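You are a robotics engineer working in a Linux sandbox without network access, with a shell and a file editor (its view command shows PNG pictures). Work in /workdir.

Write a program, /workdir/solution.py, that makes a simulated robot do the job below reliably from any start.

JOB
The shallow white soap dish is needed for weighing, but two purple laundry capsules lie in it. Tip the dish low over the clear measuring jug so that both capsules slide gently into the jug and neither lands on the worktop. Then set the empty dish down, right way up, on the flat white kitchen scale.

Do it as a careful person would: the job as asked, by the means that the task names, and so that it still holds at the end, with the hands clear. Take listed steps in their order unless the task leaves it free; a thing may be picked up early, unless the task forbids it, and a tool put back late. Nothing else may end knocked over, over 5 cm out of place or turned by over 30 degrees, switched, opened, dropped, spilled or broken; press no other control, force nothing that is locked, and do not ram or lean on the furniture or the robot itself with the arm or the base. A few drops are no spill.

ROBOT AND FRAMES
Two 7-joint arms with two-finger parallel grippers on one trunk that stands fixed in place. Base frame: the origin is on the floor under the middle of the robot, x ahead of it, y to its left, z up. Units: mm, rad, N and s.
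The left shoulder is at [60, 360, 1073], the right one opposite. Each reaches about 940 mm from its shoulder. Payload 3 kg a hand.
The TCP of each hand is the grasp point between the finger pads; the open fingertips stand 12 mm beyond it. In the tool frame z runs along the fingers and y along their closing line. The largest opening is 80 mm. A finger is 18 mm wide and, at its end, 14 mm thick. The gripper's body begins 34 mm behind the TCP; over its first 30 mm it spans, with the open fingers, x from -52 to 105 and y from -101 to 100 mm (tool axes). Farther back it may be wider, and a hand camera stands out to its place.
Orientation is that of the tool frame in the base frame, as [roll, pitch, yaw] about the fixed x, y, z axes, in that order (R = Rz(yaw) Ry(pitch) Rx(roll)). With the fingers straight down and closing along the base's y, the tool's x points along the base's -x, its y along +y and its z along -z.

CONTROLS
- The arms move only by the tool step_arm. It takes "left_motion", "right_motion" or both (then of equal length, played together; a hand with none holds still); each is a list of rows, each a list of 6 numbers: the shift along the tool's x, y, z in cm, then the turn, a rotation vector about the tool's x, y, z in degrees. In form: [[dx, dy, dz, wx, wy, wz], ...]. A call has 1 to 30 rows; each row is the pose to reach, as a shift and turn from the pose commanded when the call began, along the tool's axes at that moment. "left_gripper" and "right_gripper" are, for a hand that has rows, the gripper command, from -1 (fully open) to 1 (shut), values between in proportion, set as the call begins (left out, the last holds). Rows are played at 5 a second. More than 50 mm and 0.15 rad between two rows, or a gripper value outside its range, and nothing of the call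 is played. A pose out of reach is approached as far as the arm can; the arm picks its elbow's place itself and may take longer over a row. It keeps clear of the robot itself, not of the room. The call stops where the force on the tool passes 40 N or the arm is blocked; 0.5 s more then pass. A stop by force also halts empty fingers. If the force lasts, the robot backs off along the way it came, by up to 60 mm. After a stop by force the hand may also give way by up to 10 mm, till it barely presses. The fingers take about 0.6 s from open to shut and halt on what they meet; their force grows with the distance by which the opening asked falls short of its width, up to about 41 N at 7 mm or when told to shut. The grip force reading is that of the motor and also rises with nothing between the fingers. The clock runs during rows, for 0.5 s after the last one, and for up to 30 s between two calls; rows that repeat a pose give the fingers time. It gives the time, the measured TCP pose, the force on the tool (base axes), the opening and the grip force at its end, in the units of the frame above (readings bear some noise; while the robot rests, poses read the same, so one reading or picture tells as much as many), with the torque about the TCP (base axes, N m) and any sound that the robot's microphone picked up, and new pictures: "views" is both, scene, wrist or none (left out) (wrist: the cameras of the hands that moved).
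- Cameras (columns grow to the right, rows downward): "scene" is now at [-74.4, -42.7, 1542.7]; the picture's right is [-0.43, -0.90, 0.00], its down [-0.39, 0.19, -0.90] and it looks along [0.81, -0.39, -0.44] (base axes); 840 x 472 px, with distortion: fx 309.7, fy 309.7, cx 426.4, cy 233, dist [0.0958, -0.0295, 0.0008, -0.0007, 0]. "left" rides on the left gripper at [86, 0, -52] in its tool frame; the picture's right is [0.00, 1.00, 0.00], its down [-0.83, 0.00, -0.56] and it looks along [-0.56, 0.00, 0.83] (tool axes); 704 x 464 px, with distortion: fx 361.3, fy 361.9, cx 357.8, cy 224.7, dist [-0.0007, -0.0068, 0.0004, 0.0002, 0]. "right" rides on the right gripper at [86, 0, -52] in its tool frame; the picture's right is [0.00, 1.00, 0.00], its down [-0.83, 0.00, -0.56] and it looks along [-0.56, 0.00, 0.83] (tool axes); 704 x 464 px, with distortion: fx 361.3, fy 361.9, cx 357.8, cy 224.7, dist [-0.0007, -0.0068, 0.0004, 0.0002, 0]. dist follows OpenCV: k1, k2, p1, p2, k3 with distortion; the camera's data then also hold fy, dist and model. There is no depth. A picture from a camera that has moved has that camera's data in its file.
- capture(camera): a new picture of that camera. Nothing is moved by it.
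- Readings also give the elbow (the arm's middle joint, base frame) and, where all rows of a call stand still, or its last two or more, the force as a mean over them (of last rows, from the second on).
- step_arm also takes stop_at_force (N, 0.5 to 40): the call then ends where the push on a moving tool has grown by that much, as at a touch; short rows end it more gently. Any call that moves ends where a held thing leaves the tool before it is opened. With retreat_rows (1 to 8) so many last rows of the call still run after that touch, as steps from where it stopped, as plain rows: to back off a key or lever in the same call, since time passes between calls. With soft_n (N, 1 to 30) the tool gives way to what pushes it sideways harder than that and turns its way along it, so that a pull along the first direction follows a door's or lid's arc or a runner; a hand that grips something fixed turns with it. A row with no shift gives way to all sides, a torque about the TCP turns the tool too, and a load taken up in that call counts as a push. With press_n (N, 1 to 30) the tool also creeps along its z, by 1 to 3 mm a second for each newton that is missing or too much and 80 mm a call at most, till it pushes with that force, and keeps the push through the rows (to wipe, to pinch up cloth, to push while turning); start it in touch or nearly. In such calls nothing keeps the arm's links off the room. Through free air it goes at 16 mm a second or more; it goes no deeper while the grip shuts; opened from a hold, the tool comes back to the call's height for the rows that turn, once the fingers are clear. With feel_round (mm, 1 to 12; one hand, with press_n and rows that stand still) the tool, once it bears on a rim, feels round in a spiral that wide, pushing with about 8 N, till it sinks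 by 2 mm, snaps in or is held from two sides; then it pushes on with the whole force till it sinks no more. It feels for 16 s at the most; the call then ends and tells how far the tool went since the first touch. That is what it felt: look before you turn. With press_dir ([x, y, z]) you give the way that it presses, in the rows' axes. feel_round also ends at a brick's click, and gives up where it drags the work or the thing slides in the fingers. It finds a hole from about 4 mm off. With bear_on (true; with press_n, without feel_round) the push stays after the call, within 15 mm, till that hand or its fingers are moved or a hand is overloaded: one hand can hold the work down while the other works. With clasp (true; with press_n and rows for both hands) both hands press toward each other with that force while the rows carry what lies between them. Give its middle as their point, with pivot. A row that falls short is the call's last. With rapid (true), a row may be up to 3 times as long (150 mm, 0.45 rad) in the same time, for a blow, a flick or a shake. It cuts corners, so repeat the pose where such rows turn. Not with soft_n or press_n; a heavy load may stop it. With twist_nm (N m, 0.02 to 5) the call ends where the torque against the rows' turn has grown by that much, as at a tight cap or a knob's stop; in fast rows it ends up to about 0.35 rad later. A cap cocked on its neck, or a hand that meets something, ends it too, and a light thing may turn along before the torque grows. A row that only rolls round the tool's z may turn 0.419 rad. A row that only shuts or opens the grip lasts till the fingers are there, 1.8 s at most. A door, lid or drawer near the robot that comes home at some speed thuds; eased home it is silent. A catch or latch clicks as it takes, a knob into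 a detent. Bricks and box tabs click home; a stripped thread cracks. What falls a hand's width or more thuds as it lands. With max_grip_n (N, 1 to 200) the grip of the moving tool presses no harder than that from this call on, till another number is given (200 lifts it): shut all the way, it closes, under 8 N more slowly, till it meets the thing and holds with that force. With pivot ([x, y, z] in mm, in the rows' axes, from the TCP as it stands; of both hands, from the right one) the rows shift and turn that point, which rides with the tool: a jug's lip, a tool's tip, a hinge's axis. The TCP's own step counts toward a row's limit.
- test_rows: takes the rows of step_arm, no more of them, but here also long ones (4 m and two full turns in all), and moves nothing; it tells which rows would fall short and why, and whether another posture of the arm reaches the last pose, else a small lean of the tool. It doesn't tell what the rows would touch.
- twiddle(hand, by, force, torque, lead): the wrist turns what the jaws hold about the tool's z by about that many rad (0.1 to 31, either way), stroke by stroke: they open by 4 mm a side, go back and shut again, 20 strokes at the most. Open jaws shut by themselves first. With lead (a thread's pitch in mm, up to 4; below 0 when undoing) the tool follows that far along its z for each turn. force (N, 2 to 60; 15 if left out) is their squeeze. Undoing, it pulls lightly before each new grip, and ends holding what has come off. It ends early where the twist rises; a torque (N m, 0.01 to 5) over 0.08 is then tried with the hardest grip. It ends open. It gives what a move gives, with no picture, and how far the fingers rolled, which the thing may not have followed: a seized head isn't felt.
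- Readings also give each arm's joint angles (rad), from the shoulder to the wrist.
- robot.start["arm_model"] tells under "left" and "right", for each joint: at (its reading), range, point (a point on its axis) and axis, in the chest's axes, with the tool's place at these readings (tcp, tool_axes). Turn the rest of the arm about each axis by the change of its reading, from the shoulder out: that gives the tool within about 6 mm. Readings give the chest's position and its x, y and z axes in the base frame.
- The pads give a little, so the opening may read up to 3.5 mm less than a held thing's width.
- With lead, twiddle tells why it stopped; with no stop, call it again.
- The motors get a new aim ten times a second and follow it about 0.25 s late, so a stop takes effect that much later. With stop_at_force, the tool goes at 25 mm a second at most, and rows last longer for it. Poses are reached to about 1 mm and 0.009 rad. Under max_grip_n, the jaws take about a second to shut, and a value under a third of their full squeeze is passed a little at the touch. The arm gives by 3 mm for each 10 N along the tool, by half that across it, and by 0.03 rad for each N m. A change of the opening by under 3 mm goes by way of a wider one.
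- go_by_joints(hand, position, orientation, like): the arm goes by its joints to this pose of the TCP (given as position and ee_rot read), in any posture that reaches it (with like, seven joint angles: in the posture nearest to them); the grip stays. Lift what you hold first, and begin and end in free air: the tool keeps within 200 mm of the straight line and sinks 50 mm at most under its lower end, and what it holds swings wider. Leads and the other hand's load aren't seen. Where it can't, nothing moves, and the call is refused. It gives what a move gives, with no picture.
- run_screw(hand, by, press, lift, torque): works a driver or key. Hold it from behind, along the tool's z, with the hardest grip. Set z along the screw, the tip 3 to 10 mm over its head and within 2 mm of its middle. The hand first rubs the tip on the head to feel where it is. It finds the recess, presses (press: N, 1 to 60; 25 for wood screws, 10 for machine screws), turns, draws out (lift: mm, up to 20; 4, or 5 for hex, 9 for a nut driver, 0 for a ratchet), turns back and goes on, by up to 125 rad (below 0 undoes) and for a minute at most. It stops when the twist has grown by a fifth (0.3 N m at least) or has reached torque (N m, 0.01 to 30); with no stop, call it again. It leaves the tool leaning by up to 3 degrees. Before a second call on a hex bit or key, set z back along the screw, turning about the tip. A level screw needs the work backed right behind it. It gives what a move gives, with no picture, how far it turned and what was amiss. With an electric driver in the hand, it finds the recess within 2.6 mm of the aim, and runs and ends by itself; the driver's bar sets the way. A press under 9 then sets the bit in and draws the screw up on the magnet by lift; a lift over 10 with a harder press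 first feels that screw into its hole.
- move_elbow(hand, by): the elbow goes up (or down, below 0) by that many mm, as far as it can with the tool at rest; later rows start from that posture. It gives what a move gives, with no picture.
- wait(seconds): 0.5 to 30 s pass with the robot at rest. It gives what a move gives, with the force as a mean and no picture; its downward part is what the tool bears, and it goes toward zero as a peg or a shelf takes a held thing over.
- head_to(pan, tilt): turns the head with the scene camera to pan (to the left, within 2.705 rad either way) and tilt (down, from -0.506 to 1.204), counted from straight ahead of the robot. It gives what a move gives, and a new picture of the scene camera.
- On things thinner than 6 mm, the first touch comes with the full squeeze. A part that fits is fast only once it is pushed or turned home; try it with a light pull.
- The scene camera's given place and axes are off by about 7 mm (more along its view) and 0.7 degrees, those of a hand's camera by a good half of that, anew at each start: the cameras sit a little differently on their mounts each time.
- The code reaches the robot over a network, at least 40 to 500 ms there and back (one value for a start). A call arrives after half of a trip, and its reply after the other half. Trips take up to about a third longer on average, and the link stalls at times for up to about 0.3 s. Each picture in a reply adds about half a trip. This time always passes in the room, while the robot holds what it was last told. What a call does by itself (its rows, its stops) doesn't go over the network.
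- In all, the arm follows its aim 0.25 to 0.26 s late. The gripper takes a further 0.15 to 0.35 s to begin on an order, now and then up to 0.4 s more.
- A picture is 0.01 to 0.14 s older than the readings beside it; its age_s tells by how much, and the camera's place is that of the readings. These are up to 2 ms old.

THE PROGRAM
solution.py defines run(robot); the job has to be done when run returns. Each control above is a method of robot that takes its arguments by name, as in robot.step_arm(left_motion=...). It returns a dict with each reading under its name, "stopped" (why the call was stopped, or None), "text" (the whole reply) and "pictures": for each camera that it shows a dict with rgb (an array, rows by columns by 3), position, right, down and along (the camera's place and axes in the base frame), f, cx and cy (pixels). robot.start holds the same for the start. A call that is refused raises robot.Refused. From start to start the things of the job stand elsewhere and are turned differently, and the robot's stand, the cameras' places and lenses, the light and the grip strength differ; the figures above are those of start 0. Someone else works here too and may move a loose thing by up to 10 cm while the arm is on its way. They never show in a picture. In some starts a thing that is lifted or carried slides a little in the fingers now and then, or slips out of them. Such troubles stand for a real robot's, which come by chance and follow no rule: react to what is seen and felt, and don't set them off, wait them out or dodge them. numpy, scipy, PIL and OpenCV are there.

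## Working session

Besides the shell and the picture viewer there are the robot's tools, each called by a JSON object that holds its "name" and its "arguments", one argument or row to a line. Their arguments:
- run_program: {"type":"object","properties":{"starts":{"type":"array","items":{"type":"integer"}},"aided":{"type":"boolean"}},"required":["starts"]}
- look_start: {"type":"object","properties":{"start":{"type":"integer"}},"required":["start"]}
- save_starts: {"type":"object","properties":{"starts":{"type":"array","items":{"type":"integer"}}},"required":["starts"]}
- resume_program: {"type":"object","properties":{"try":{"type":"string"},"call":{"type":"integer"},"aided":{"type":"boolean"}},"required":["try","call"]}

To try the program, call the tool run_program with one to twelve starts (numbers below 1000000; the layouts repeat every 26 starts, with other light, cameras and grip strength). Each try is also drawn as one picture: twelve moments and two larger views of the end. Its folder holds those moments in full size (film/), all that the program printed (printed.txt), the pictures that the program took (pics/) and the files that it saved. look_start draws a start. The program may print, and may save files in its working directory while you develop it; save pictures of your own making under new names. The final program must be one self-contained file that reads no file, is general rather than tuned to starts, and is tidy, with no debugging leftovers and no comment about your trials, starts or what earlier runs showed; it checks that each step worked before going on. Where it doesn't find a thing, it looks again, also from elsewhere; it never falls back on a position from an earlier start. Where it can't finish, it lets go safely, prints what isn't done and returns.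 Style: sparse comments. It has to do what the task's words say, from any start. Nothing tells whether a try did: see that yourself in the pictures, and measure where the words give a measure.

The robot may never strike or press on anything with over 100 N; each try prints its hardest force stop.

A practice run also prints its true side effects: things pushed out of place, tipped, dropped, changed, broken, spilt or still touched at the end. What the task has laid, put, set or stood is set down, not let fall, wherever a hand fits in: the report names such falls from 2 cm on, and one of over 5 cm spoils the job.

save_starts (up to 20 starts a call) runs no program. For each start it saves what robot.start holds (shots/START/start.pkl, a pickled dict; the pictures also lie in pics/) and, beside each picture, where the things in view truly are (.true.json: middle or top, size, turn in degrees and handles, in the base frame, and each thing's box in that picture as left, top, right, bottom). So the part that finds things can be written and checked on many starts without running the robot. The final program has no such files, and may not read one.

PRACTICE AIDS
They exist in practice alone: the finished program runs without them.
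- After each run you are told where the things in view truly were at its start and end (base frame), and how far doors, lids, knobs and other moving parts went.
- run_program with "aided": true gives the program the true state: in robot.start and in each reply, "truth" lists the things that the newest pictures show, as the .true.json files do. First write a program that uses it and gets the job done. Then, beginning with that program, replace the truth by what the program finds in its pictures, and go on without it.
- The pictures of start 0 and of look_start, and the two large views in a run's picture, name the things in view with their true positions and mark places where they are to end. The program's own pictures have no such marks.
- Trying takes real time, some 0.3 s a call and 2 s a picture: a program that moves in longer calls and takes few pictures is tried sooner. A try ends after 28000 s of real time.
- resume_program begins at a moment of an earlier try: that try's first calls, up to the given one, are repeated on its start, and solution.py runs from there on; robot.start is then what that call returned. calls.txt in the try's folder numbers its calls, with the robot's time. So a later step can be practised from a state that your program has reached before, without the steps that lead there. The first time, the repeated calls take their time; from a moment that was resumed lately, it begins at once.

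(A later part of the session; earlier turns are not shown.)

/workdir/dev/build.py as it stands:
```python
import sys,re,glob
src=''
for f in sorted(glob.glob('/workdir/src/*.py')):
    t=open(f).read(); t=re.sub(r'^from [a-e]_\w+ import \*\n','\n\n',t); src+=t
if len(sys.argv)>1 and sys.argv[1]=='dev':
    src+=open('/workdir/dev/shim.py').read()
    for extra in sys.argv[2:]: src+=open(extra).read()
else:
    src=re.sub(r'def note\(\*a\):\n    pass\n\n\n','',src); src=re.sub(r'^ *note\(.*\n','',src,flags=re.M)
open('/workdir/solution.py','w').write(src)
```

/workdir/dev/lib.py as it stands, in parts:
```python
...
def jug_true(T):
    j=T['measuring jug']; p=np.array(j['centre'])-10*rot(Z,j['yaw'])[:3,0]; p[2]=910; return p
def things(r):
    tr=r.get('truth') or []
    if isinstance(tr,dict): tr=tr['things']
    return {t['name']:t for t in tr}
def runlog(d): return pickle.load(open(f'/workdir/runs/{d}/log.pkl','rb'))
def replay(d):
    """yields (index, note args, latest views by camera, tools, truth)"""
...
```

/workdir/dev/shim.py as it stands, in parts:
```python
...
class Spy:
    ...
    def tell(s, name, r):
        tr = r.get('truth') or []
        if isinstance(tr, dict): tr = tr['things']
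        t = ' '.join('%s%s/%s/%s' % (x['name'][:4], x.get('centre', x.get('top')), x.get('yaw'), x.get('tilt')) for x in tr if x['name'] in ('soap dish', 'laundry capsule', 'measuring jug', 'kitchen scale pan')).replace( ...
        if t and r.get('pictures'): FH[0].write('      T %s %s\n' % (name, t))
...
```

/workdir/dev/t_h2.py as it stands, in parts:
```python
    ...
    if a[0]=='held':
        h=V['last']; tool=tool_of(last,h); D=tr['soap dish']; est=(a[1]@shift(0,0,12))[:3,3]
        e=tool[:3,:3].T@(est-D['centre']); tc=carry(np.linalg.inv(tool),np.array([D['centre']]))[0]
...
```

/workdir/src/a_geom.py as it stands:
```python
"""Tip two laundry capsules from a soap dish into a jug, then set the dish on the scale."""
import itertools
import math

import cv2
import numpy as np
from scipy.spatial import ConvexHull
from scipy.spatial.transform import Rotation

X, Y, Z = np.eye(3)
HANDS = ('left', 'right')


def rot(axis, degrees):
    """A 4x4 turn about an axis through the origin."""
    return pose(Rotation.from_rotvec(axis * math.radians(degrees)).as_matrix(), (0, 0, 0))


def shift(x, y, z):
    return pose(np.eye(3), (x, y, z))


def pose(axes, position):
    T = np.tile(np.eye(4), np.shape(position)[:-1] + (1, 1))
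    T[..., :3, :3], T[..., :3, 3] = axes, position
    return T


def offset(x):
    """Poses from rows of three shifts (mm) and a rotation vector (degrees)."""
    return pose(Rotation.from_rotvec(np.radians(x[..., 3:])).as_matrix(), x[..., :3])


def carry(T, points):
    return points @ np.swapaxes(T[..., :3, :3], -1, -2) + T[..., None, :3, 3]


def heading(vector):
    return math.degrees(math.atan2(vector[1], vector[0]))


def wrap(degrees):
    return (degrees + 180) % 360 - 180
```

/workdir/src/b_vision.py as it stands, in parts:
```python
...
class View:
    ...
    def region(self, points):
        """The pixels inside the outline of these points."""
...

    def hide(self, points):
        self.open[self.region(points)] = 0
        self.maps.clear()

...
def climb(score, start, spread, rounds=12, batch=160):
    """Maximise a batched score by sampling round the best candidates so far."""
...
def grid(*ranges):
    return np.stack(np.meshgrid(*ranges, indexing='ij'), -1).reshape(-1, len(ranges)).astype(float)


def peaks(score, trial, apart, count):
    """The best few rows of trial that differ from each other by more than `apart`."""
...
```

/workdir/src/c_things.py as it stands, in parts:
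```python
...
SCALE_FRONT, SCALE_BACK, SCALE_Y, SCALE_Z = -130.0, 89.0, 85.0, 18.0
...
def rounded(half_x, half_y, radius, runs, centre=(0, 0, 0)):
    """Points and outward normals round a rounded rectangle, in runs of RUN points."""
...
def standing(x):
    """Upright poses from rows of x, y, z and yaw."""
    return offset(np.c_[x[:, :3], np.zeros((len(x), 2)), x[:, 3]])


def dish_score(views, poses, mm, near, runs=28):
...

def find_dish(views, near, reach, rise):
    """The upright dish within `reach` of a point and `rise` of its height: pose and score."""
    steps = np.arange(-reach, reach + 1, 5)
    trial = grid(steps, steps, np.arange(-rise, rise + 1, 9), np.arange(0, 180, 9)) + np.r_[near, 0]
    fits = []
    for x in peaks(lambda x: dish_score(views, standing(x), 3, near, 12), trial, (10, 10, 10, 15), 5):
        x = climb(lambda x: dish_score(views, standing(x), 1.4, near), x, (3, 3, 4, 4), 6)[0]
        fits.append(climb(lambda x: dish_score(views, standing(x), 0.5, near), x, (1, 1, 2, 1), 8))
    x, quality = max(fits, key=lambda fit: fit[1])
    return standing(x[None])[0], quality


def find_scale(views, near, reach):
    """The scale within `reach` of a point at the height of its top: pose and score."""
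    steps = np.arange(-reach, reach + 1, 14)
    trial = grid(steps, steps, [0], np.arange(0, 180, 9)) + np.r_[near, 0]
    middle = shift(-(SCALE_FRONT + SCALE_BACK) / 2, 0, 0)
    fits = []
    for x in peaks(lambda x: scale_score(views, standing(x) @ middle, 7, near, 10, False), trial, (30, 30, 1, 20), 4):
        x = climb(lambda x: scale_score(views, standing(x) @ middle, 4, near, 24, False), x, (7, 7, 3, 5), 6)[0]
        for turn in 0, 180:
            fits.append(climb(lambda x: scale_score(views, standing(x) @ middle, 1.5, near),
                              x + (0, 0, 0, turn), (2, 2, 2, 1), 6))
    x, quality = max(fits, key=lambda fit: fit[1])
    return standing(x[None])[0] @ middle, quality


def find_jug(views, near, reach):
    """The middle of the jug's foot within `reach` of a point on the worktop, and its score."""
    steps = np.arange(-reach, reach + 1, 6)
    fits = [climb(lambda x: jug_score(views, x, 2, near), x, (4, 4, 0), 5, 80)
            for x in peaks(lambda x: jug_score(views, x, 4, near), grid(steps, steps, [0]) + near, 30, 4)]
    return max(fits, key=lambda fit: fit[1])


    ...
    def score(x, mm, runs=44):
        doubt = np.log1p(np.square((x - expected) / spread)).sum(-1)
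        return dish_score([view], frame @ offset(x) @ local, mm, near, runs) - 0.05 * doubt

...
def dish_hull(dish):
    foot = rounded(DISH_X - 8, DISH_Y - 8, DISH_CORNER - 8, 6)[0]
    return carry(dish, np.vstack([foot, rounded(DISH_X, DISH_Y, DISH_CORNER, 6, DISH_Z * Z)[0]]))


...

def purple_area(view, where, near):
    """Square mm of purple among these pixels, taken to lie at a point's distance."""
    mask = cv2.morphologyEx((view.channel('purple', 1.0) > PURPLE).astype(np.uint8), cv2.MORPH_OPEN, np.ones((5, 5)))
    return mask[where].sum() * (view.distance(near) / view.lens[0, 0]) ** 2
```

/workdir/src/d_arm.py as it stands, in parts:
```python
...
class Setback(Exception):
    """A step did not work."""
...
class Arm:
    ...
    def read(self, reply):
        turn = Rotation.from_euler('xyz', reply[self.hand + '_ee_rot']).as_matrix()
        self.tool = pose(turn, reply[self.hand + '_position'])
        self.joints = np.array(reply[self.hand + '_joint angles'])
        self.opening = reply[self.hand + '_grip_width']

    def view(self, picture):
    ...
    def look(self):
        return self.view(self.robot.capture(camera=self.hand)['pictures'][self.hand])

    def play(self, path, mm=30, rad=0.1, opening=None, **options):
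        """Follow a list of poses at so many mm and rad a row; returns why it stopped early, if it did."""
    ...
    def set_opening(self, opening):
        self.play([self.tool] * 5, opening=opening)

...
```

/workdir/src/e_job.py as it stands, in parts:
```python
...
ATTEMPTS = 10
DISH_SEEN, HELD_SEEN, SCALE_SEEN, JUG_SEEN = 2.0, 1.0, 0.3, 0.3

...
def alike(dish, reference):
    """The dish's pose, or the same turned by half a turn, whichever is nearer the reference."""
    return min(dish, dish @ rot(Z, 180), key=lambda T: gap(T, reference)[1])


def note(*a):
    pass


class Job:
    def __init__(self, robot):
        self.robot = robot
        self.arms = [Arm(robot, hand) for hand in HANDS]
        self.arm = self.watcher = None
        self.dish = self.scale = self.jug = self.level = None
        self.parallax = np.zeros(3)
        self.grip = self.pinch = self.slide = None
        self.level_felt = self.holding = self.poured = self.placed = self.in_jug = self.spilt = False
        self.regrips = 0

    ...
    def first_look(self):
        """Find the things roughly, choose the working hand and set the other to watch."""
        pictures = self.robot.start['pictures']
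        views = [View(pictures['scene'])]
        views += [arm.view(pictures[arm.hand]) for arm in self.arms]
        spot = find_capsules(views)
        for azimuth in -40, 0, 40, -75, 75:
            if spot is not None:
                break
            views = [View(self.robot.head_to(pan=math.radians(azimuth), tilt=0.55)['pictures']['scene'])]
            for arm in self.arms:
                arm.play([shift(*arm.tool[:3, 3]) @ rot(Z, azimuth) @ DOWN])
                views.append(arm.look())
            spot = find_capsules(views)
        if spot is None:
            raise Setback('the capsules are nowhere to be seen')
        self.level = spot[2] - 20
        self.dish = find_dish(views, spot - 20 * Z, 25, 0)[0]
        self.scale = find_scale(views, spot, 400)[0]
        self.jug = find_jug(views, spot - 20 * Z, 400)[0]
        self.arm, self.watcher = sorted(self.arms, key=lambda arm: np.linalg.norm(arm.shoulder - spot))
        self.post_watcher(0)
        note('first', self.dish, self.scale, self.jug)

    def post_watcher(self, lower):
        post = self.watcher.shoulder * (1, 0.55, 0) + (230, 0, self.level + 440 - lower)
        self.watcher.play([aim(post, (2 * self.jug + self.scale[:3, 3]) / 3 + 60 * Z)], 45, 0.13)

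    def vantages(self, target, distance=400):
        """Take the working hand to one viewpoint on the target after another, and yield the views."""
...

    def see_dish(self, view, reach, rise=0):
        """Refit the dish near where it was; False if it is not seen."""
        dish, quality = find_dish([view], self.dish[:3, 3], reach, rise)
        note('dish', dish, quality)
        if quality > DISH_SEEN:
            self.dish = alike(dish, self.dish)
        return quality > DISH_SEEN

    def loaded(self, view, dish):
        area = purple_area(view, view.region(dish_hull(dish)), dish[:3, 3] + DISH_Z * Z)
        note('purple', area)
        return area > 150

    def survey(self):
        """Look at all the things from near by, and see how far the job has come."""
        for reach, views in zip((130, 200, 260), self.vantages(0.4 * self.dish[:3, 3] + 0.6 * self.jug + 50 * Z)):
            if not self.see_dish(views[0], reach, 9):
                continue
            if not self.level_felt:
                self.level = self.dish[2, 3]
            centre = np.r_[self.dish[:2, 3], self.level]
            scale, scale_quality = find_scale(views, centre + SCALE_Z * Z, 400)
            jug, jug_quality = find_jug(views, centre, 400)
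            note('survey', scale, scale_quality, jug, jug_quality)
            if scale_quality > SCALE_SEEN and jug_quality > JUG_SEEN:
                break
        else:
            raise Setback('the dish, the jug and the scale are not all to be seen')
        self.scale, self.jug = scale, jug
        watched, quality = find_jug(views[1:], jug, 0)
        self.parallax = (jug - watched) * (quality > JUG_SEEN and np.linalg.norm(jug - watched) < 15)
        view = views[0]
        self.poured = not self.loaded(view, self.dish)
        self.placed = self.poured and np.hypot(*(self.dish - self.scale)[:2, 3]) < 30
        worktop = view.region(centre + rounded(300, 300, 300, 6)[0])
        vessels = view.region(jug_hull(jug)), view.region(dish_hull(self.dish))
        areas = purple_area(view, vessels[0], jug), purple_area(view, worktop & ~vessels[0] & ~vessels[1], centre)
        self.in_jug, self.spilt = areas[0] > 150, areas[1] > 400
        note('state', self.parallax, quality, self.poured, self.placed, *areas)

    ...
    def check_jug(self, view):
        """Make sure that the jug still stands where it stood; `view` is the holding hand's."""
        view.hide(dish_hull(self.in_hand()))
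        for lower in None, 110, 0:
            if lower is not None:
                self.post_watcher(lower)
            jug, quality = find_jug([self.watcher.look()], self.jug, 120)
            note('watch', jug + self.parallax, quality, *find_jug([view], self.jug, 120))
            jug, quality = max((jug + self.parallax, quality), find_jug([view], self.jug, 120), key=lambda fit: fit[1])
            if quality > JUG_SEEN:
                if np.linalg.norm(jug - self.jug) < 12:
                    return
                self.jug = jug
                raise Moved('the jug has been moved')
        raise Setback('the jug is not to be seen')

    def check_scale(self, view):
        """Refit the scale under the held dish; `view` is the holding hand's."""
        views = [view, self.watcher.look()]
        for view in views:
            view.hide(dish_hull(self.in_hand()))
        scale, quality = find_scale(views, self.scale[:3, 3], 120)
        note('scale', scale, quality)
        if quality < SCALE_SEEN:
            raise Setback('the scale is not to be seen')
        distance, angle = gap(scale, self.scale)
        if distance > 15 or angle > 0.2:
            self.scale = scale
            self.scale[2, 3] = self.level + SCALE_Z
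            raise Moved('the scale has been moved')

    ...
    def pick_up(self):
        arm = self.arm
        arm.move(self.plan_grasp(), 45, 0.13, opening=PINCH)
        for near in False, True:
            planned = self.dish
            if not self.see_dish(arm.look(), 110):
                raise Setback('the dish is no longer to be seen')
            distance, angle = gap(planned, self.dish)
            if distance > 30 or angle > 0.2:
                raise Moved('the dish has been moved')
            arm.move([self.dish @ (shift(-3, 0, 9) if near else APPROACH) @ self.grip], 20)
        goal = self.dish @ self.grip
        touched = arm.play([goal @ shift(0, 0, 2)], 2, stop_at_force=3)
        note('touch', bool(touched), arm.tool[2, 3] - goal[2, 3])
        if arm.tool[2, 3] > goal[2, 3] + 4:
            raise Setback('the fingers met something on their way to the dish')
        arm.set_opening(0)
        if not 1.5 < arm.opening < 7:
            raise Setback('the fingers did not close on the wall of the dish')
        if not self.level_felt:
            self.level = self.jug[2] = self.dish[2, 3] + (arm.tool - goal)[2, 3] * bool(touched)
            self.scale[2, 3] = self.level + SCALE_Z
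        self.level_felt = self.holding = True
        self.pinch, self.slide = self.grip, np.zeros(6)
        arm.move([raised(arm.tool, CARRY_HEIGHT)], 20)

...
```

View /workdir/pics/a.png

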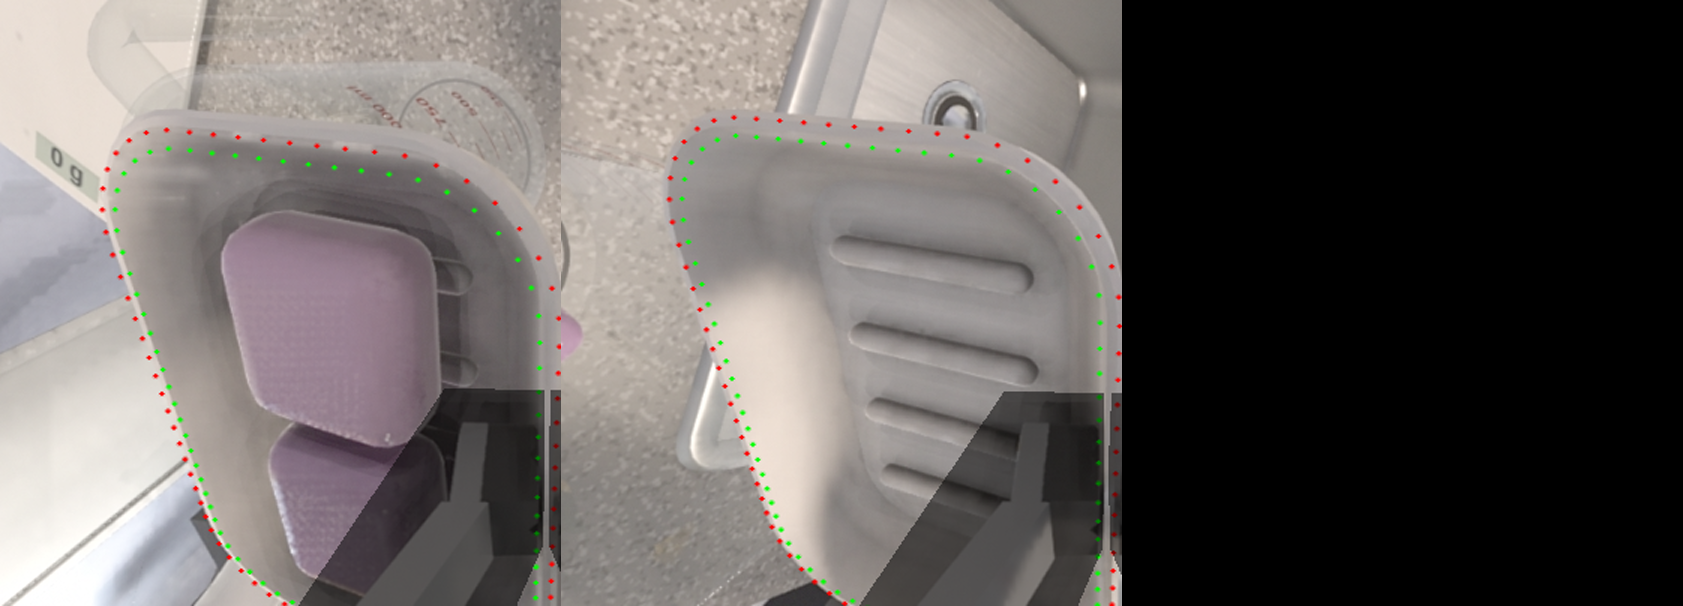

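```bash
cd /workdir && for s in 26 27 28 30 31 32; do echo == $s; grep -v '^      T' runs/012_start$s/log.txt | grep -B4 -A2 -m1 '^touch' | cut -c1-150 | sed 's/ q\[[^]]*\]//; s/stopped in row/STOP/; s/(.*//'; grep -v '^      T' runs/012_start$s/log.txt | grep -B1 -A1 -m1 '^down' | cut -c1-150 | sed 's/ q\[[^]]*\]//; s/stopped in row/STOP/; s/(.*//'; done
```

```text
== 26
    #7 t22.5 right n7 p[660.5, -99.5, 995.0] w12.3 F[0.0, -0.5, 0.1]  
dish <699.9 -148.5 909.7|0.0 0.0 135.3> 3.62
    #9 t25.0 right n4 p[672.1, -111.9, 937.7] w12.3 F[-0.5, 1.0, 0.1]  
    #10 t27.1 right n7 p[673.0, -115.6, 930.2] w12.3 F[0.3, -0.7, 1.3] STOP 6 
touch True 1.08
    #11 t30.3 right n6 p[672.8, -114.5, 930.4] w3.8 F[0.1, 0.7, 1.1]  
    #12 t33.9 right n10 p[673.8, -114.5, 1107.7] w3.8 F[0.3, 1.5, -2.3]  
    #30 t69.2 right n8 p[861.8, -89.9, 950.6] w3.8 F[0.0, -0.2, -1.4] STOP 7 
down <895.7 -63.3 926.1|-0.1 0.0 44.3> <896.0 -64.2 929.0|0.0 0.0 44.4>
    #31 t71.7 right n6 p[860.9, -90.1, 951.7] w11.7 F[0.5, -1.0, 1.1]  
== 27
    #7 t22.1 right n7 p[582.1, -120.9, 993.7] w11.3 F[-0.1, 0.8, -0.5]  
dish <622.6 -170.4 909.2|0.0 0.0 135.3> 3.41
    #9 t24.9 right n5 p[595.2, -134.5, 936.8] w11.3 F[0.3, -0.2, 0.2]  
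    #10 t27.5 right n7 p[597.6, -138.6, 927.1] w11.3 F[0.8, 0.4, 0.6] STOP 7 
touch True -0.47
    #11 t30.0 right n6 p[597.4, -138.2, 928.1] w3.5 F[-1.2, 0.4, 3.5]  
    #12 t32.9 right n10 p[597.3, -139.0, 1104.6] w3.5 F[0.1, 0.4, -1.2]  
    #30 t67.5 right n7 p[777.4, -102.9, 947.2] w3.5 F[0.8, -0.9, 0.7] STOP 6 
down <815.9 -85.3 926.4|-0.0 -0.3 29.5> <815.9 -85.2 927.8|0.0 0.0 29.3>
    #31 t69.8 right n6 p[777.1, -102.9, 948.6] w11.7 F[0.1, -0.4, 0.2]  
== 28
    #7 t21.9 left n7 p[471.4, 167.9, 994.1] w12.6 F[0.2, -0.1, -0.2]  
dish <535.9 171.8 909.5|0.0 0.0 -0.4> 3.38
    #9 t24.6 left n5 p[491.0, 165.8, 936.4] w12.6 F[0.0, 0.3, 0.0]  
    #10 t26.6 left n7 p[494.7, 166.0, 929.4] w12.6 F[0.2, 0.1, -0.2] STOP 6 
touch True 1.50
    #11 t29.0 left n6 p[494.9, 166.1, 929.5] w3.6 F[-0.4, 0.0, 0.5]  
    #12 t31.8 left n10 p[495.3, 166.4, 1105.4] w3.6 F[-0.4, -0.1, -2.6]  
    #30 t64.0 left n7 p[572.5, 364.5, 948.1] w3.6 F[-0.6, 0.6, -1.2] STOP 6 
down <613.0 369.2 929.6|-0.1 -0.1 -0.9> <613.0 368.8 929.1|0.0 0.0 -0.7>
    #31 t66.4 left n6 p[572.6, 364.3, 949.2] w11.5 F[-0.1, -0.1, 0.1]  
== 30
    #7 t22.0 right n7 p[634.9, -126.7, 995.0] w12.3 F[0.1, 0.1, -0.2]  
dish <674.8 -175.1 910.3|0.0 0.0 135.2> 3.43
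    #9 t24.5 right n5 p[647.5, -139.6, 937.7] w12.3 F[-0.4, -0.6, 0.0]  
    #10 t26.6 right n7 p[650.1, -141.7, 929.5] w12.2 F[0.5, -0.9, 0.4] STOP 7 
touch True 0.87
    #11 t28.8 right n6 p[650.0, -141.5, 929.3] w3.7 F[-0.1, -0.4, -0.5]  
    #12 t31.6 right n10 p[650.1, -140.9, 1106.4] w3.7 F[0.1, -0.3, -3.7]  
    #30 t64.3 right n7 p[833.0, -116.7, 947.6] w3.7 F[0.3, 0.5, -1.5] STOP 6 
down <868.5 -91.9 929.1|-0.4 -0.4 44.5> <868.6 -92.0 928.9|0.0 0.0 44.6>
    #31 t66.7 right n6 p[833.4, -116.5, 948.7] w11.3 F[-0.1, -0.2, 1.3]  
== 31
    #7 t21.0 left n7 p[433.8, 264.0, 995.3] w12.0 F[0.4, 0.1, -0.3]  
dish <497.7 270.7 910.1|0.0 0.0 0.7> 3.09
    #9 t23.3 left n5 p[453.3, 263.6, 938.7] w12.0 F[0.2, -0.7, 0.3]  
    #10 t25.3 left n7 p[456.6, 264.5, 930.2] w12.0 F[0.6, -0.3, -0.5] STOP 6 
touch True 0.71
    #11 t27.6 left n6 p[456.6, 264.3, 930.4] w3.9 F[0.0, -1.3, 0.4]  
    #12 t30.2 left n10 p[455.6, 265.5, 1106.5] w3.9 F[0.5, -0.3, -2.7]  
    #30 t58.3 left n8 p[538.2, 459.3, 949.0] w3.9 F[0.1, -0.1, -2.4] STOP 7 
down <581.1 466.3 927.4|-0.1 -0.5 -0.3> <579.6 467.0 929.0|0.0 0.0 -0.4>
    #31 t60.6 left n6 p[539.1, 460.1, 950.6] w11.5 F[1.0, 0.8, -0.5]  
== 32
    #7 t22.3 right n7 p[538.4, -149.8, 993.4] w11.5 F[0.3, -0.5, -0.8]  
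dish <579.0 -197.2 910.1|0.0 0.0 134.9> 3.72
    #9 t24.9 right n4 p[552.1, -161.3, 938.6] w11.5 F[-0.2, 0.3, 0.0]  
    #10 t27.2 right n8 p[554.5, -164.0, 929.1] w11.5 F[0.7, -0.6, -0.8] STOP 7 
touch True 0.70
    #11 t29.9 right n6 p[554.6, -164.0, 929.3] w3.6 F[-0.5, 0.0, 1.2]  
    #12 t32.8 right n10 p[554.4, -163.1, 1105.9] w3.6 F[-0.2, 1.5, -2.3]  
```

```bash
cd /workdir && python3 - <<'EOF'
p='src/b_vision.py'; t=open(p).read()
t=t.replace('''    def hide(self, points):
        self.open[self.region(points)] = 0
''','''    def hide(self, points, but=np.zeros((0, 3))):
        self.open[self.region(points) & ~self.region(but)] = 0
''')
open(p,'w').write(t)
p='src/c_things.py'; t=open(p).read()
t=t.replace('''def purple_area(''','''def hide_scale(view, scale):
    """Blank the scale's edges and display, which would pass for a dish's rim; its pan stays."""
    body = grid([SCALE_FRONT - 5, SCALE_BACK + 5], [-SCALE_Y - 5, SCALE_Y + 5], [-SCALE_Z, 0])
    view.hide(carry(scale, body), but=carry(scale, rounded(SCALE_BACK - 6, SCALE_Y - 6, 15, 6)[0]))


def purple_area(''')
open(p,'w').write(t)
EOF
cd dev && cat > t_on.py <<'EOF'
from lib import *
import copy
for d in sys.argv[1:]:
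    seen=False; n=0
    for i,a,V,last,tr in replay(d):
        if a[0]=='down': seen=True
        if a[0]=='survey' and not seen: S=a[1].copy(); S[2,3]=928
        if a[0]=='dish' and (seen or n==0):
            n+=1
            h='left' if int(d.split('start')[1])%26 in(2,5) else 'right'
            D=tr['soap dish']; c=np.array(D['centre'])-(0,0,12)
            if not seen: S=shift(*tr['kitchen scale pan']['top'])@rot(Z,tr['kitchen scale pan']['yaw']+90)
            v=copy.deepcopy(V[h]); hide_scale(v,S)
            T,q=find_dish([v],c+(7,-9,0),130,9)
            v.hide(dish_hull(shift(*c)@rot(Z,D['yaw']-90)))
            print(d,seen,(T[:3,3]-c).round(1),'%.2f'%q,'false %.2f'%find_dish([v],c,200,9)[1], 'emptypan %.2f'%find_dish([copy.deepcopy(v)],S[:3,3],30,0)[1] if not seen else '')
EOF
python3 t_on.py 012_start26 012_start27 012_start28 012_start30 012_start31
```

```text
012_start26 False [-1.6 -0.1 -1.7] 4.97 false 1.24 emptypan 0.52
012_start26 True [ 0.5  2.2 -3.5] 2.91 false 1.42 
012_start26 True [  8.   27.  -12.8] 2.20 false 1.46 
012_start27 False [-2.3  2.4 -1.4] 4.50 false 1.98 emptypan 0.46
012_start27 True [ 0.2  3.9 -4.1] 2.58 false 0.94 
012_start27 True [ 0.7  3.  -3.5] 2.97 false 1.65 
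012_start27 True [ 1.2  6.3 -7.1] 2.50 false 1.44 
012_start28 False [-4.6  0.2 -1.4] 4.60 false 2.07 emptypan 0.64
012_start28 True [-3.5 -0.1 -5. ] 3.34 false 1.39 
012_start28 True [ 0.6  1.  -2.4] 2.88 false 1.72 
012_start30 False [-1.3  0.2 -2.9] 4.26 false 1.32 emptypan 0.31
012_start30 True [  6.    3.8 -10.4] 2.19 false 1.07 
012_start30 True [-0.1  1.1 -4.3] 2.68 false 1.15 
012_start30 True [-16.3 -30.1  16.8] 2.15 false 1.25 
012_start31 False [ 1.7 -1.3 -2.1] 4.30 false 1.63 emptypan 0.59
012_start31 True [ 1.9  0.  -4. ] 2.83 false 1.26 
012_start31 True [ 0.9 -1.3 -3.7] 3.26 false 1.64 
012_start31 True [ 2.   1.6 -3.3] 2.77 false 1.36 
```

```bash
cd /workdir && python3 - <<'EOF'
p='src/c_things.py'; t=open(p).read()
a=t.index("def find_dish"); b=t.index("def find_scale")
t=t[:a]+'''def find_dish(views, near, reach, rise):
    """The upright dish within `reach` of a point and about `rise` of its height: pose and score."""
    steps = np.arange(-reach, reach + 1, 5)
    trial = grid(steps, steps, (-rise, 0, rise) if rise > 5 else [0], np.arange(0, 180, 9)) + np.r_[near, 0]
    lift, fits = min(rise, 4), []
    for x in peaks(lambda x: dish_score(views, standing(x), 3, near, 12), trial, (10, 10, 10, 15), 5):
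        x = climb(lambda x: dish_score(views, standing(x), 1.4, near), x, (3, 3, lift, 4), 6)[0]
        fits.append(climb(lambda x: dish_score(views, standing(x), 0.5, near), x, (1, 1, lift / 2, 1), 8))
    x, quality = max(fits, key=lambda fit: fit[1])
    return standing(x[None])[0], quality


'''+t[b:]
open(p,'w').write(t)

p='src/e_job.py'; t=open(p).read()
t=t.replace("DISH_SEEN, HELD_SEEN, SCALE_SEEN, JUG_SEEN = 2.0, 1.0, 0.3, 0.3","DISH_SEEN, ON_PAN_SEEN, HELD_SEEN, SCALE_SEEN, JUG_SEEN = 2.3, 1.3, 1.0, 0.3, 0.22")
t=t.replace("find_dish(views, spot - 20 * Z, 25, 0)[0]","find_dish(views, spot - 20 * Z, 25, 4)[0]")
a=t.index("    def see_dish"); b=t.index("    def loaded")
t=t[:a]+'''    def see_dish(self, view, reach, rise):
        """Look for the dish near where it was, and on the scale; False if it is not seen."""
        hide_scale(view, self.scale)
        dish, quality = find_dish([view], self.scale[:3, 3], 40, 0)
        note('onpan', dish, quality)
        if quality < ON_PAN_SEEN:
            dish, quality = find_dish([view], np.r_[self.dish[:2, 3], self.level], reach, rise)
            note('dish', dish, quality)
            if quality < DISH_SEEN:
                return False
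        self.dish = alike(dish, self.dish)
        return True

'''+t[b:]
a=t.index("    def survey"); b=t.index("        view = views[0]\n")
t=t[:a]+'''    def survey(self):
        """Look at all the things from near by, and see how far the job has come."""
        for reach, views in zip((130, 200, 260), self.vantages(0.4 * self.dish[:3, 3] + 0.6 * self.jug + 50 * Z)):
            scale, quality = find_scale(views, np.r_[self.dish[:2, 3], self.level + SCALE_Z], 400)
            note('scale0', scale, quality)
            if quality < SCALE_SEEN:
                continue
            self.scale = scale
            self.set_level(self.level if self.level_felt else scale[2, 3] - SCALE_Z)
            if not self.see_dish(views[0], reach, 4 if self.level_felt else 9):
                continue
            if not self.level_felt:
                self.set_level(self.dish[2, 3])
            centre = np.r_[self.dish[:2, 3], self.level]
            jug, quality = find_jug(views, centre, 400)
            note('jug0', jug, quality)
            if quality > JUG_SEEN:
                self.jug = jug
                break
        else:
            raise Setback('the dish, the jug and the scale are not all to be seen')
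'''+t[b:]
t=t.replace("note('state', self.parallax, quality, self.poured","note('state', self.poured")
t=t.replace("        self.parallax = np.zeros(3)\n","")
a=t.index("            jug, quality = find_jug([self.watcher.look()], self.jug, 120)"); b=t.index("                self.jug = jug\n                raise Moved")
t=t[:a]+'''            jug, quality = find_jug([view, self.watcher.look()], self.jug, 120)
            note('watch', jug, quality)
            if quality > JUG_SEEN:
                if np.linalg.norm(jug - self.jug) < 15:
                    return
'''+t[b:]
t=t.replace('''            self.scale = scale
            self.scale[2, 3] = self.level + SCALE_Z
''','''            self.scale = scale
            self.set_level(self.level)
''')
t=t.replace('''    def post_watcher(''','''    def set_level(self, level):
        self.level = self.jug[2] = level
        self.scale[2, 3] = level + SCALE_Z

    def post_watcher(''')
t=t.replace("self.see_dish(arm.look(), 110)","self.see_dish(arm.look(), 110, 4)")
t=t.replace('''        arm.set_opening(0)
        if not 1.5 < arm.opening < 7:
            raise Setback('the fingers did not close on the wall of the dish')
        if not self.level_felt:
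            self.level = self.jug[2] = self.dish[2, 3] + (arm.tool - goal)[2, 3] * bool(touched)
            self.scale[2, 3] = self.level + SCALE_Z
''','''        arm.play([arm.tool] * 2 + [arm.tool @ shift(0, 0, 0.8)] * 3, opening=0)
        if not 1.5 < arm.opening < 7:
            raise Setback('the fingers did not close on the wall of the dish')
        if not self.level_felt:
            self.set_level(self.dish[2, 3])
''')
t=t.replace('''        touched = arm.play([goal @ shift(0, 0, 2)], 2, stop_at_force=3)
        note('touch', bool(touched), arm.tool[2, 3] - goal[2, 3])
''','''        arm.play([goal @ shift(0, 0, 2)], 2, stop_at_force=3)
        note('touch', arm.tool[2, 3] - goal[2, 3])
''')
open(p,'w').write(t)
EOF
python3 dev/build.py dev
cat > dev/summ.py <<'EOF'
from lib import *
for d in sys.argv[1:]:
    d=d.rstrip('/').split('/')[-1]; L=runlog(d); out=[]; tr={}; t=0; prev={}
    for e in L:
        if e[0]!='note':
            r=e[2]; t=r.get('t',t); new=things(r)
            for k in ('measuring jug','kitchen scale pan'):
                if k in new and k in tr and np.linalg.norm(np.subtract(new[k].get('centre') or new[k]['top'],tr[k].get('centre') or tr[k]['top']))>6: out.append('[%s MOVED t%.0f]'%(k,t))
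            tr.update(new); continue
        a=e[1]
        def err(p,q): return np.hypot(*(np.array(p)[:2]-np.array(q)[:2]))
        if a[0].startswith('SETBACK'): out.append('[t%.0f %s]'%(t,str(a[1])[:70]))
        if a[0] in('jug0','watch'): out.append('j%.2f'%a[2]+('/%.0f'%err(a[1],jug_true(tr)) if tr else ''))
        if a[0] in('scale0','scale'): out.append('s%.2f'%a[2]+('/%.0f'%err(a[1][:3,3],tr['kitchen scale pan']['top']) if tr else ''))
        if a[0]=='dish' or a[0]=='onpan' and a[2]>0.9: out.append(a[0][0]+'%.1f'%a[2]+('/%.0f'%err(a[1][:3,3],tr['soap dish']['centre']) if tr else ''))
        if a[0]=='held': out.append('b%.0f'%a[4]+('!' if a[2]<1 else '')+('(%+.0f°)'%a[3][4] if abs(a[3][4])>2.5 else ''))
        if a[0]=='purple' and 0<a[1]<1500: out.append('p%.0f'%a[1])
        if a[0]=='touch': out.append('T%.1f'%a[1])
        if a[0]=='state' and a[1]: out.append('state%d%d/%.0f/%.0f'%a[1:5])
    print(d,' '.join(out))
EOF
```

```text
(no output)
```

{"name": "run_program", "arguments": {
  "starts": [33,34,35,36,37,38,39,40],
  "aided": true
}}

```text
start 33: the program ran to its end; ended at 69 s after 37 calls; force stops 0; side effects: none; picture: runs/013_start33/film.png
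truly, at the start (base frame, mm): soap dish middle [633.0, -180.0, 922.0], turned 45.0 degrees; measuring jug middle [757.0, -361.0, 982.0], turned 11.0 degrees; laundry capsule middle [617.0, -196.0, 929.0], turned 45.0 degrees; laundry capsule middle [648.0, -165.0, 929.0], turned 45.0 degrees; kitchen scale pan top [829.0, -94.0, 928.0], turned -135.0 degrees
truly, at the end (base frame, mm): soap dish middle [824.0, -96.0, 940.0], turned 135.0 degrees; measuring jug middle [756.0, -360.0, 982.0], turned 11.0 degrees; laundry capsule middle [764.0, -364.0, 923.0], turned 178.0 degrees; laundry capsule middle [724.0, -364.0, 923.0], turned 178.0 degrees; kitchen scale pan top [829.0, -94.0, 928.0], turned -135.0 degrees; kitchen scale tare button middle [717.0, -59.0, 929.0], slid to -0.0 (shut 0.0, open 2.0); kitchen scale middle [817.0, -81.0, 919.0], turned -135.0 degrees
truly, parts that move: kitchen scale tare button slides from 0 (shut) to 2 (open) mm: -0 at the start, -0 to -0 on the way, -0 at the end; top laundry counter drawer slides from 0 (shut) to 475 (open) mm: 0 at the start, 0 to 0 on the way, 0 at the end; second laundry counter drawer slides from 0 (shut) to 475 (open) mm: 0 at the start, 0 to 0 on the way, 0 at the end; tap spout turns from 0 (shut) to 60 (open) degrees: 0 at the start, 0 to 0 on the way, 0 at the end; tap lever turns from 0 (shut) to 40 (open) degrees: -0 at the start, -0 to -0 on the way, -0 at the end
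True True True False

start 34: the program ran to its end; ended at 69 s after 37 calls; force stops 0; side effects: none; picture: runs/013_start34/film.png
truly, at the start (base frame, mm): soap dish middle [671.0, -178.0, 922.0], turned 45.0 degrees; measuring jug middle [777.0, -409.0, 982.0], turned -166.0 degrees; laundry capsule middle [655.0, -193.0, 929.0], turned 45.0 degrees; laundry capsule middle [687.0, -162.0, 929.0], turned 45.0 degrees; kitchen scale pan top [868.0, -91.0, 928.0], turned -135.0 degrees; tap spout middle [568.0, -776.0, 1182.0], turned to 0.0 degrees (shut 0.0, open 60.0)
truly, at the end (base frame, mm): soap dish middle [865.0, -92.0, 940.0], turned 135.0 degrees; measuring jug middle [778.0, -408.0, 982.0], turned -165.0 degrees; laundry capsule middle [812.0, -397.0, 923.0], turned -170.0 degrees; laundry capsule middle [771.0, -410.0, 923.0], turned -166.0 degrees; kitchen scale pan top [868.0, -91.0, 928.0], turned -135.0 degrees; kitchen scale tare button middle [755.0, -57.0, 929.0], slid to -0.0 (shut 0.0, open 2.0); kitchen scale middle [855.0, -79.0, 919.0], turned -135.0 degrees; sponge middle [961.0, -425.0, 926.0]
truly, parts that move: tap spout turns from 0 (shut) to 60 (open) degrees: 0 at the start, 0 to 0 on the way, 0 at the end; kitchen scale tare button slides from 0 (shut) to 2 (open) mm: -0 at the start, -0 to -0 on the way, -0 at the end; top laundry counter drawer slides from 0 (shut) to 475 (open) mm: 0 at the start, 0 to 0 on the way, 0 at the end; second laundry counter drawer slides from 0 (shut) to 475 (open) mm: 0 at the start, 0 to 0 on the way, 0 at the end; tap lever turns from 0 (shut) to 40 (open) degrees: -0 at the start, -0 to -0 on the way, -0 at the end
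True True True False

start 35: the program ran to its end; ended at 68 s after 36 calls; force stops 0; side effects: none; picture: runs/013_start35/film.png
truly, at the start (base frame, mm): soap dish middle [585.0, -133.0, 922.0], turned 45.0 degrees; measuring jug middle [695.0, -297.0, 982.0], turned -85.0 degrees; laundry capsule middle [570.0, -149.0, 929.0], turned 45.0 degrees; laundry capsule middle [601.0, -118.0, 929.0], turned 45.0 degrees; kitchen scale pan top [782.0, -47.0, 928.0], turned -135.0 degrees
truly, at the end (base frame, mm): soap dish middle [780.0, -46.0, 940.0], turned 120.0 degrees; measuring jug middle [696.0, -295.0, 982.0], turned -86.0 degrees; laundry capsule middle [716.0, -284.0, 923.0], turned 158.0 degrees; laundry capsule middle [674.0, -272.0, 923.0], turned 160.0 degrees; kitchen scale pan top [782.0, -47.0, 928.0], turned -135.0 degrees; kitchen scale tare button middle [670.0, -12.0, 929.0], slid to -0.0 (shut 0.0, open 2.0); kitchen scale middle [769.0, -34.0, 919.0], turned -135.0 degrees
truly, parts that move: kitchen scale tare button slides from 0 (shut) to 2 (open) mm: -0 at the start, -0 to -0 on the way, -0 at the end; top laundry counter drawer slides from 0 (shut) to 475 (open) mm: 0 at the start, 0 to 0 on the way, 0 at the end; second laundry counter drawer slides from 0 (shut) to 475 (open) mm: 0 at the start, 0 to 0 on the way, 0 at the end; tap spout turns from 0 (shut) to 60 (open) degrees: 0 at the start, 0 to 0 on the way, 0 at the end; tap lever turns from 0 (shut) to 40 (open) degrees: -0 at the start, -0 to -0 on the way, -0 at the end
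True True True False

start 36: the program crashed; ended at 79 s after 37 calls; force stops 0; side effects: none; picture: runs/013_start36/film.png
truly, at the start (base frame, mm): soap dish middle [662.0, -187.0, 922.0], turned 45.0 degrees; measuring jug middle [821.0, -364.0, 982.0], turned 67.0 degrees; laundry capsule middle [646.0, -202.0, 929.0], turned 45.0 degrees; laundry capsule middle [677.0, -171.0, 929.0], turned 45.0 degrees; kitchen scale pan top [858.0, -101.0, 928.0], turned -135.0 degrees
truly, at the end (base frame, mm): soap dish middle [857.0, -103.0, 940.0], turned -76.0 degrees; measuring jug middle [821.0, -364.0, 982.0], turned 67.0 degrees; laundry capsule middle [643.0, -247.0, 919.0], turned -63.0 degrees; laundry capsule middle [741.0, -154.0, 919.0], turned 61.0 degrees; kitchen scale pan top [858.0, -101.0, 928.0], turned -135.0 degrees; kitchen scale tare button middle [746.0, -66.0, 929.0], slid to -0.0 (shut 0.0, open 2.0); kitchen scale middle [846.0, -88.0, 919.0], turned -135.0 degrees; sponge middle [952.0, -434.0, 926.0]
truly, parts that move: kitchen scale tare button slides from 0 (shut) to 2 (open) mm: -0 at the start, -0 to -0 on the way, -0 at the end; top laundry counter drawer slides from 0 (shut) to 475 (open) mm: 0 at the start, 0 to 0 on the way, 0 at the end; second laundry counter drawer slides from 0 (shut) to 475 (open) mm: 0 at the start, 0 to 0 on the way, 0 at the end
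Setback: stopped in row 10 (right hand): the held thing left the tool; the commanded pose is now the measured one
True True False True
Traceback (most recent call last):
  File "solution.py", line 961, in run
    FH[0].close(); pickle.dump(LOG, open('log.pkl', 'wb'))
                   ~~~~~~~~~~~^^^^^^^^^^^^^^^^^^^^^^^^^^^^
_pickle.PicklingError: Can't pickle <class '<run_path>.Setback'>: import of module '<run_path>' failed

start 37: the program ran to its end; ended at 75 s after 36 calls; force stops 0; side effects: none; picture: runs/013_start37/film.png
truly, at the start (base frame, mm): soap dish middle [566.0, -283.0, 922.0], turned 45.0 degrees; measuring jug middle [696.0, -379.0, 982.0], turned 45.0 degrees; laundry capsule middle [550.0, -299.0, 929.0], turned 45.0 degrees; laundry capsule middle [581.0, -267.0, 929.0], turned 45.0 degrees; kitchen scale pan top [762.0, -197.0, 928.0], turned -135.0 degrees; tap spout middle [568.0, -776.0, 1182.0], turned to 0.0 degrees (shut 0.0, open 60.0)
truly, at the end (base frame, mm): soap dish middle [764.0, -197.0, 940.0], turned 45.0 degrees; measuring jug middle [697.0, -377.0, 982.0], turned 45.0 degrees; laundry capsule middle [708.0, -391.0, 932.0], turned 115.0 degrees; laundry capsule middle [669.0, -381.0, 923.0], turned -166.0 degrees; kitchen scale pan top [762.0, -197.0, 928.0], turned -135.0 degrees; kitchen scale tare button middle [650.0, -162.0, 929.0], slid to -0.0 (shut 0.0, open 2.0); kitchen scale middle [749.0, -184.0, 919.0], turned -135.0 degrees
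truly, parts that move: tap spout turns from 0 (shut) to 60 (open) degrees: 0 at the start, 0 to 0 on the way, 0 at the end; kitchen scale tare button slides from 0 (shut) to 2 (open) mm: -0 at the start, -0 to -0 on the way, -0 at the end; top laundry counter drawer slides from 0 (shut) to 475 (open) mm: 0 at the start, 0 to 0 on the way, 0 at the end; second laundry counter drawer slides from 0 (shut) to 475 (open) mm: 0 at the start, 0 to 0 on the way, 0 at the end; tap lever turns from 0 (shut) to 40 (open) degrees: -0 at the start, -0 to -0 on the way, -0 at the end
True True True False

start 38: the program crashed; ended at 158 s after 88 calls; force stops 0; side effects: none; picture: runs/013_start38/film.png
truly, at the start (base frame, mm): soap dish middle [591.0, -209.0, 922.0], turned 45.0 degrees; measuring jug middle [663.0, -377.0, 982.0], turned -13.0 degrees; laundry capsule middle [576.0, -225.0, 929.0], turned 45.0 degrees; laundry capsule middle [607.0, -194.0, 929.0], turned 45.0 degrees; kitchen scale pan top [788.0, -123.0, 928.0], turned -135.0 degrees
truly, at the end (base frame, mm): soap dish middle [788.0, -125.0, 940.0], turned 134.0 degrees; measuring jug middle [664.0, -375.0, 982.0], turned -13.0 degrees; laundry capsule middle [670.0, -372.0, 923.0], turned 160.0 degrees; laundry capsule middle [631.0, -360.0, 923.0], turned 159.0 degrees; kitchen scale pan top [788.0, -123.0, 928.0], turned -135.0 degrees; kitchen scale tare button middle [675.0, -88.0, 929.0], slid to -0.0 (shut 0.0, open 2.0); kitchen scale middle [775.0, -110.0, 919.0], turned -135.0 degrees
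truly, parts that move: kitchen scale tare button slides from 0 (shut) to 2 (open) mm: -0 at the start, -0 to -0 on the way, -0 at the end; top laundry counter drawer slides from 0 (shut) to 475 (open) mm: 0 at the start, 0 to 0 on the way, 0 at the end; second laundry counter drawer slides from 0 (shut) to 475 (open) mm: 0 at the start, 0 to 0 on the way, 0 at the end; tap spout turns from 0 (shut) to 60 (open) degrees: 0 at the start, 0 to 0 on the way, 0 at the end; tap lever turns from 0 (shut) to 40 (open) degrees: -0 at the start, -0 to -0 on the way, -0 at the end
Setback: the jug is not to be seen
Setback: the jug has been moved
Setback: the jug has been moved
True True True False
Traceback (most recent call last):
  File "solution.py", line 961, in run
    FH[0].close(); pickle.dump(LOG, open('log.pkl', 'wb'))
                   ~~~~~~~~~~~^^^^^^^^^^^^^^^^^^^^^^^^^^^^
_pickle.PicklingError: Can't pickle <class '<run_path>.Setback'>: import of module '<run_path>' failed

start 39: the program ran to its end; ended at 81 s after 39 calls; force stops 0; side effects: none; picture: runs/013_start39/film.png
truly, at the start (base frame, mm): soap dish middle [573.0, -276.0, 922.0], turned 45.0 degrees; measuring jug middle [734.0, -429.0, 982.0], turned 105.0 degrees; laundry capsule middle [557.0, -291.0, 929.0], turned 45.0 degrees; laundry capsule middle [588.0, -260.0, 929.0], turned 45.0 degrees; kitchen scale pan top [769.0, -190.0, 928.0], turned -135.0 degrees
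truly, at the end (base frame, mm): soap dish middle [771.0, -192.0, 940.0], turned 134.0 degrees; measuring jug middle [733.0, -429.0, 982.0], turned 105.0 degrees; laundry capsule middle [755.0, -455.0, 923.0], turned 153.0 degrees; laundry capsule middle [722.0, -422.0, 936.0], turned 128.0 degrees; kitchen scale pan top [769.0, -190.0, 928.0], turned -135.0 degrees; kitchen scale tare button middle [657.0, -155.0, 929.0], slid to -0.0 (shut 0.0, open 2.0); kitchen scale middle [757.0, -177.0, 919.0], turned -135.0 degrees; tap spout middle [568.0, -776.0, 1182.0], turned to 0.0 degrees (shut 0.0, open 60.0); sponge middle [863.0, -523.0, 926.0]
truly, parts that move: kitchen scale tare button slides from 0 (shut) to 2 (open) mm: -0 at the start, -0 to -0 on the way, -0 at the end; tap spout turns from 0 (shut) to 60 (open) degrees: 0 at the start, 0 to 0 on the way, 0 at the end; top laundry counter drawer slides from 0 (shut) to 475 (open) mm: 0 at the start, 0 to 0 on the way, 0 at the end; second laundry counter drawer slides from 0 (shut) to 475 (open) mm: 0 at the start, 0 to 0 on the way, 0 at the end; tap lever turns from 0 (shut) to 40 (open) degrees: -0 at the start, -0 to -0 on the way, -0 at the end
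True True True False

start 40: the program ran to its end; ended at 68 s after 36 calls; force stops 0; side effects: none; picture: runs/013_start40/film.png
truly, at the start (base frame, mm): soap dish middle [576.0, -194.0, 922.0], turned 45.0 degrees; measuring jug middle [727.0, -306.0, 982.0], turned 142.0 degrees; laundry capsule middle [560.0, -209.0, 929.0], turned 45.0 degrees; laundry capsule middle [591.0, -178.0, 929.0], turned 45.0 degrees; kitchen scale pan top [772.0, -107.0, 928.0], turned -135.0 degrees
truly, at the end (base frame, mm): soap dish middle [775.0, -110.0, 940.0], turned 90.0 degrees; measuring jug middle [726.0, -307.0, 982.0], turned 142.0 degrees; laundry capsule middle [742.0, -341.0, 934.0], turned 93.0 degrees; laundry capsule middle [749.0, -288.0, 934.0], turned 125.0 degrees; kitchen scale pan top [772.0, -107.0, 928.0], turned -135.0 degrees; kitchen scale tare button middle [660.0, -73.0, 929.0], slid to -0.0 (shut 0.0, open 2.0); kitchen scale middle [759.0, -95.0, 919.0], turned -135.0 degrees; sponge middle [865.0, -441.0, 926.0]
truly, parts that move: kitchen scale tare button slides from 0 (shut) to 2 (open) mm: -0 at the start, -0 to -0 on the way, -0 at the end; top laundry counter drawer slides from 0 (shut) to 475 (open) mm: 0 at the start, 0 to 0 on the way, 0 at the end; second laundry counter drawer slides from 0 (shut) to 475 (open) mm: 0 at the start, 0 to 0 on the way, 0 at the end; tap spout turns from 0 (shut) to 60 (open) degrees: 0 at the start, 0 to 0 on the way, 0 at the end
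True True True False
```

```bash
cd /workdir && python3 dev/summ.py runs/013_*
```

```text
013_start33 s1.04/4 d4.8/2 j0.44/8 d4.6/1 d3.7/1 T-0.9 b17 b17 j0.37/7 b16 j0.31/9 b16 b16 s0.91/6 b16 s0.54/4 s1.10/4 o2.7/3 j0.48/7 state11/2697/0
013_start34 s1.12/3 d4.9/3 j0.45/4 d4.5/2 d3.6/0 T1.9 b16 b17 j0.36/5 b16 j0.29/5 b15 b16 s1.00/2 b16 s0.65/2 s1.22/4 o1.9/11 j0.44/6 state11/2719/0
013_start35 s1.17/1 d4.1/2 j0.41/7 d4.0/0 d3.4/2 T2.0 b17 b15 j0.34/6 b15 j0.23/7 b15 b17 s1.01/4 b16 s0.64/3 s1.24/2 o2.1/4 j0.44/5 state11/2347/0Traceback (most recent call last):
  File "/workdir/dev/summ.py", line 3, in <module>
    d=d.rstrip('/').split('/')[-1]; L=runlog(d); out=[]; tr={}; t=0; prev={}
                                      ~~~~~~^^^
  File "/workdir/dev/lib.py", line 37, in runlog
    def runlog(d): return pickle.load(open(f'/workdir/runs/{d}/log.pkl','rb'))
                          ~~~~~~~~~~~^^^^^^^^^^^^^^^^^^^^^^^^^^^^^^^^^^^^^^^^^
EOFError: Ran out of input
```

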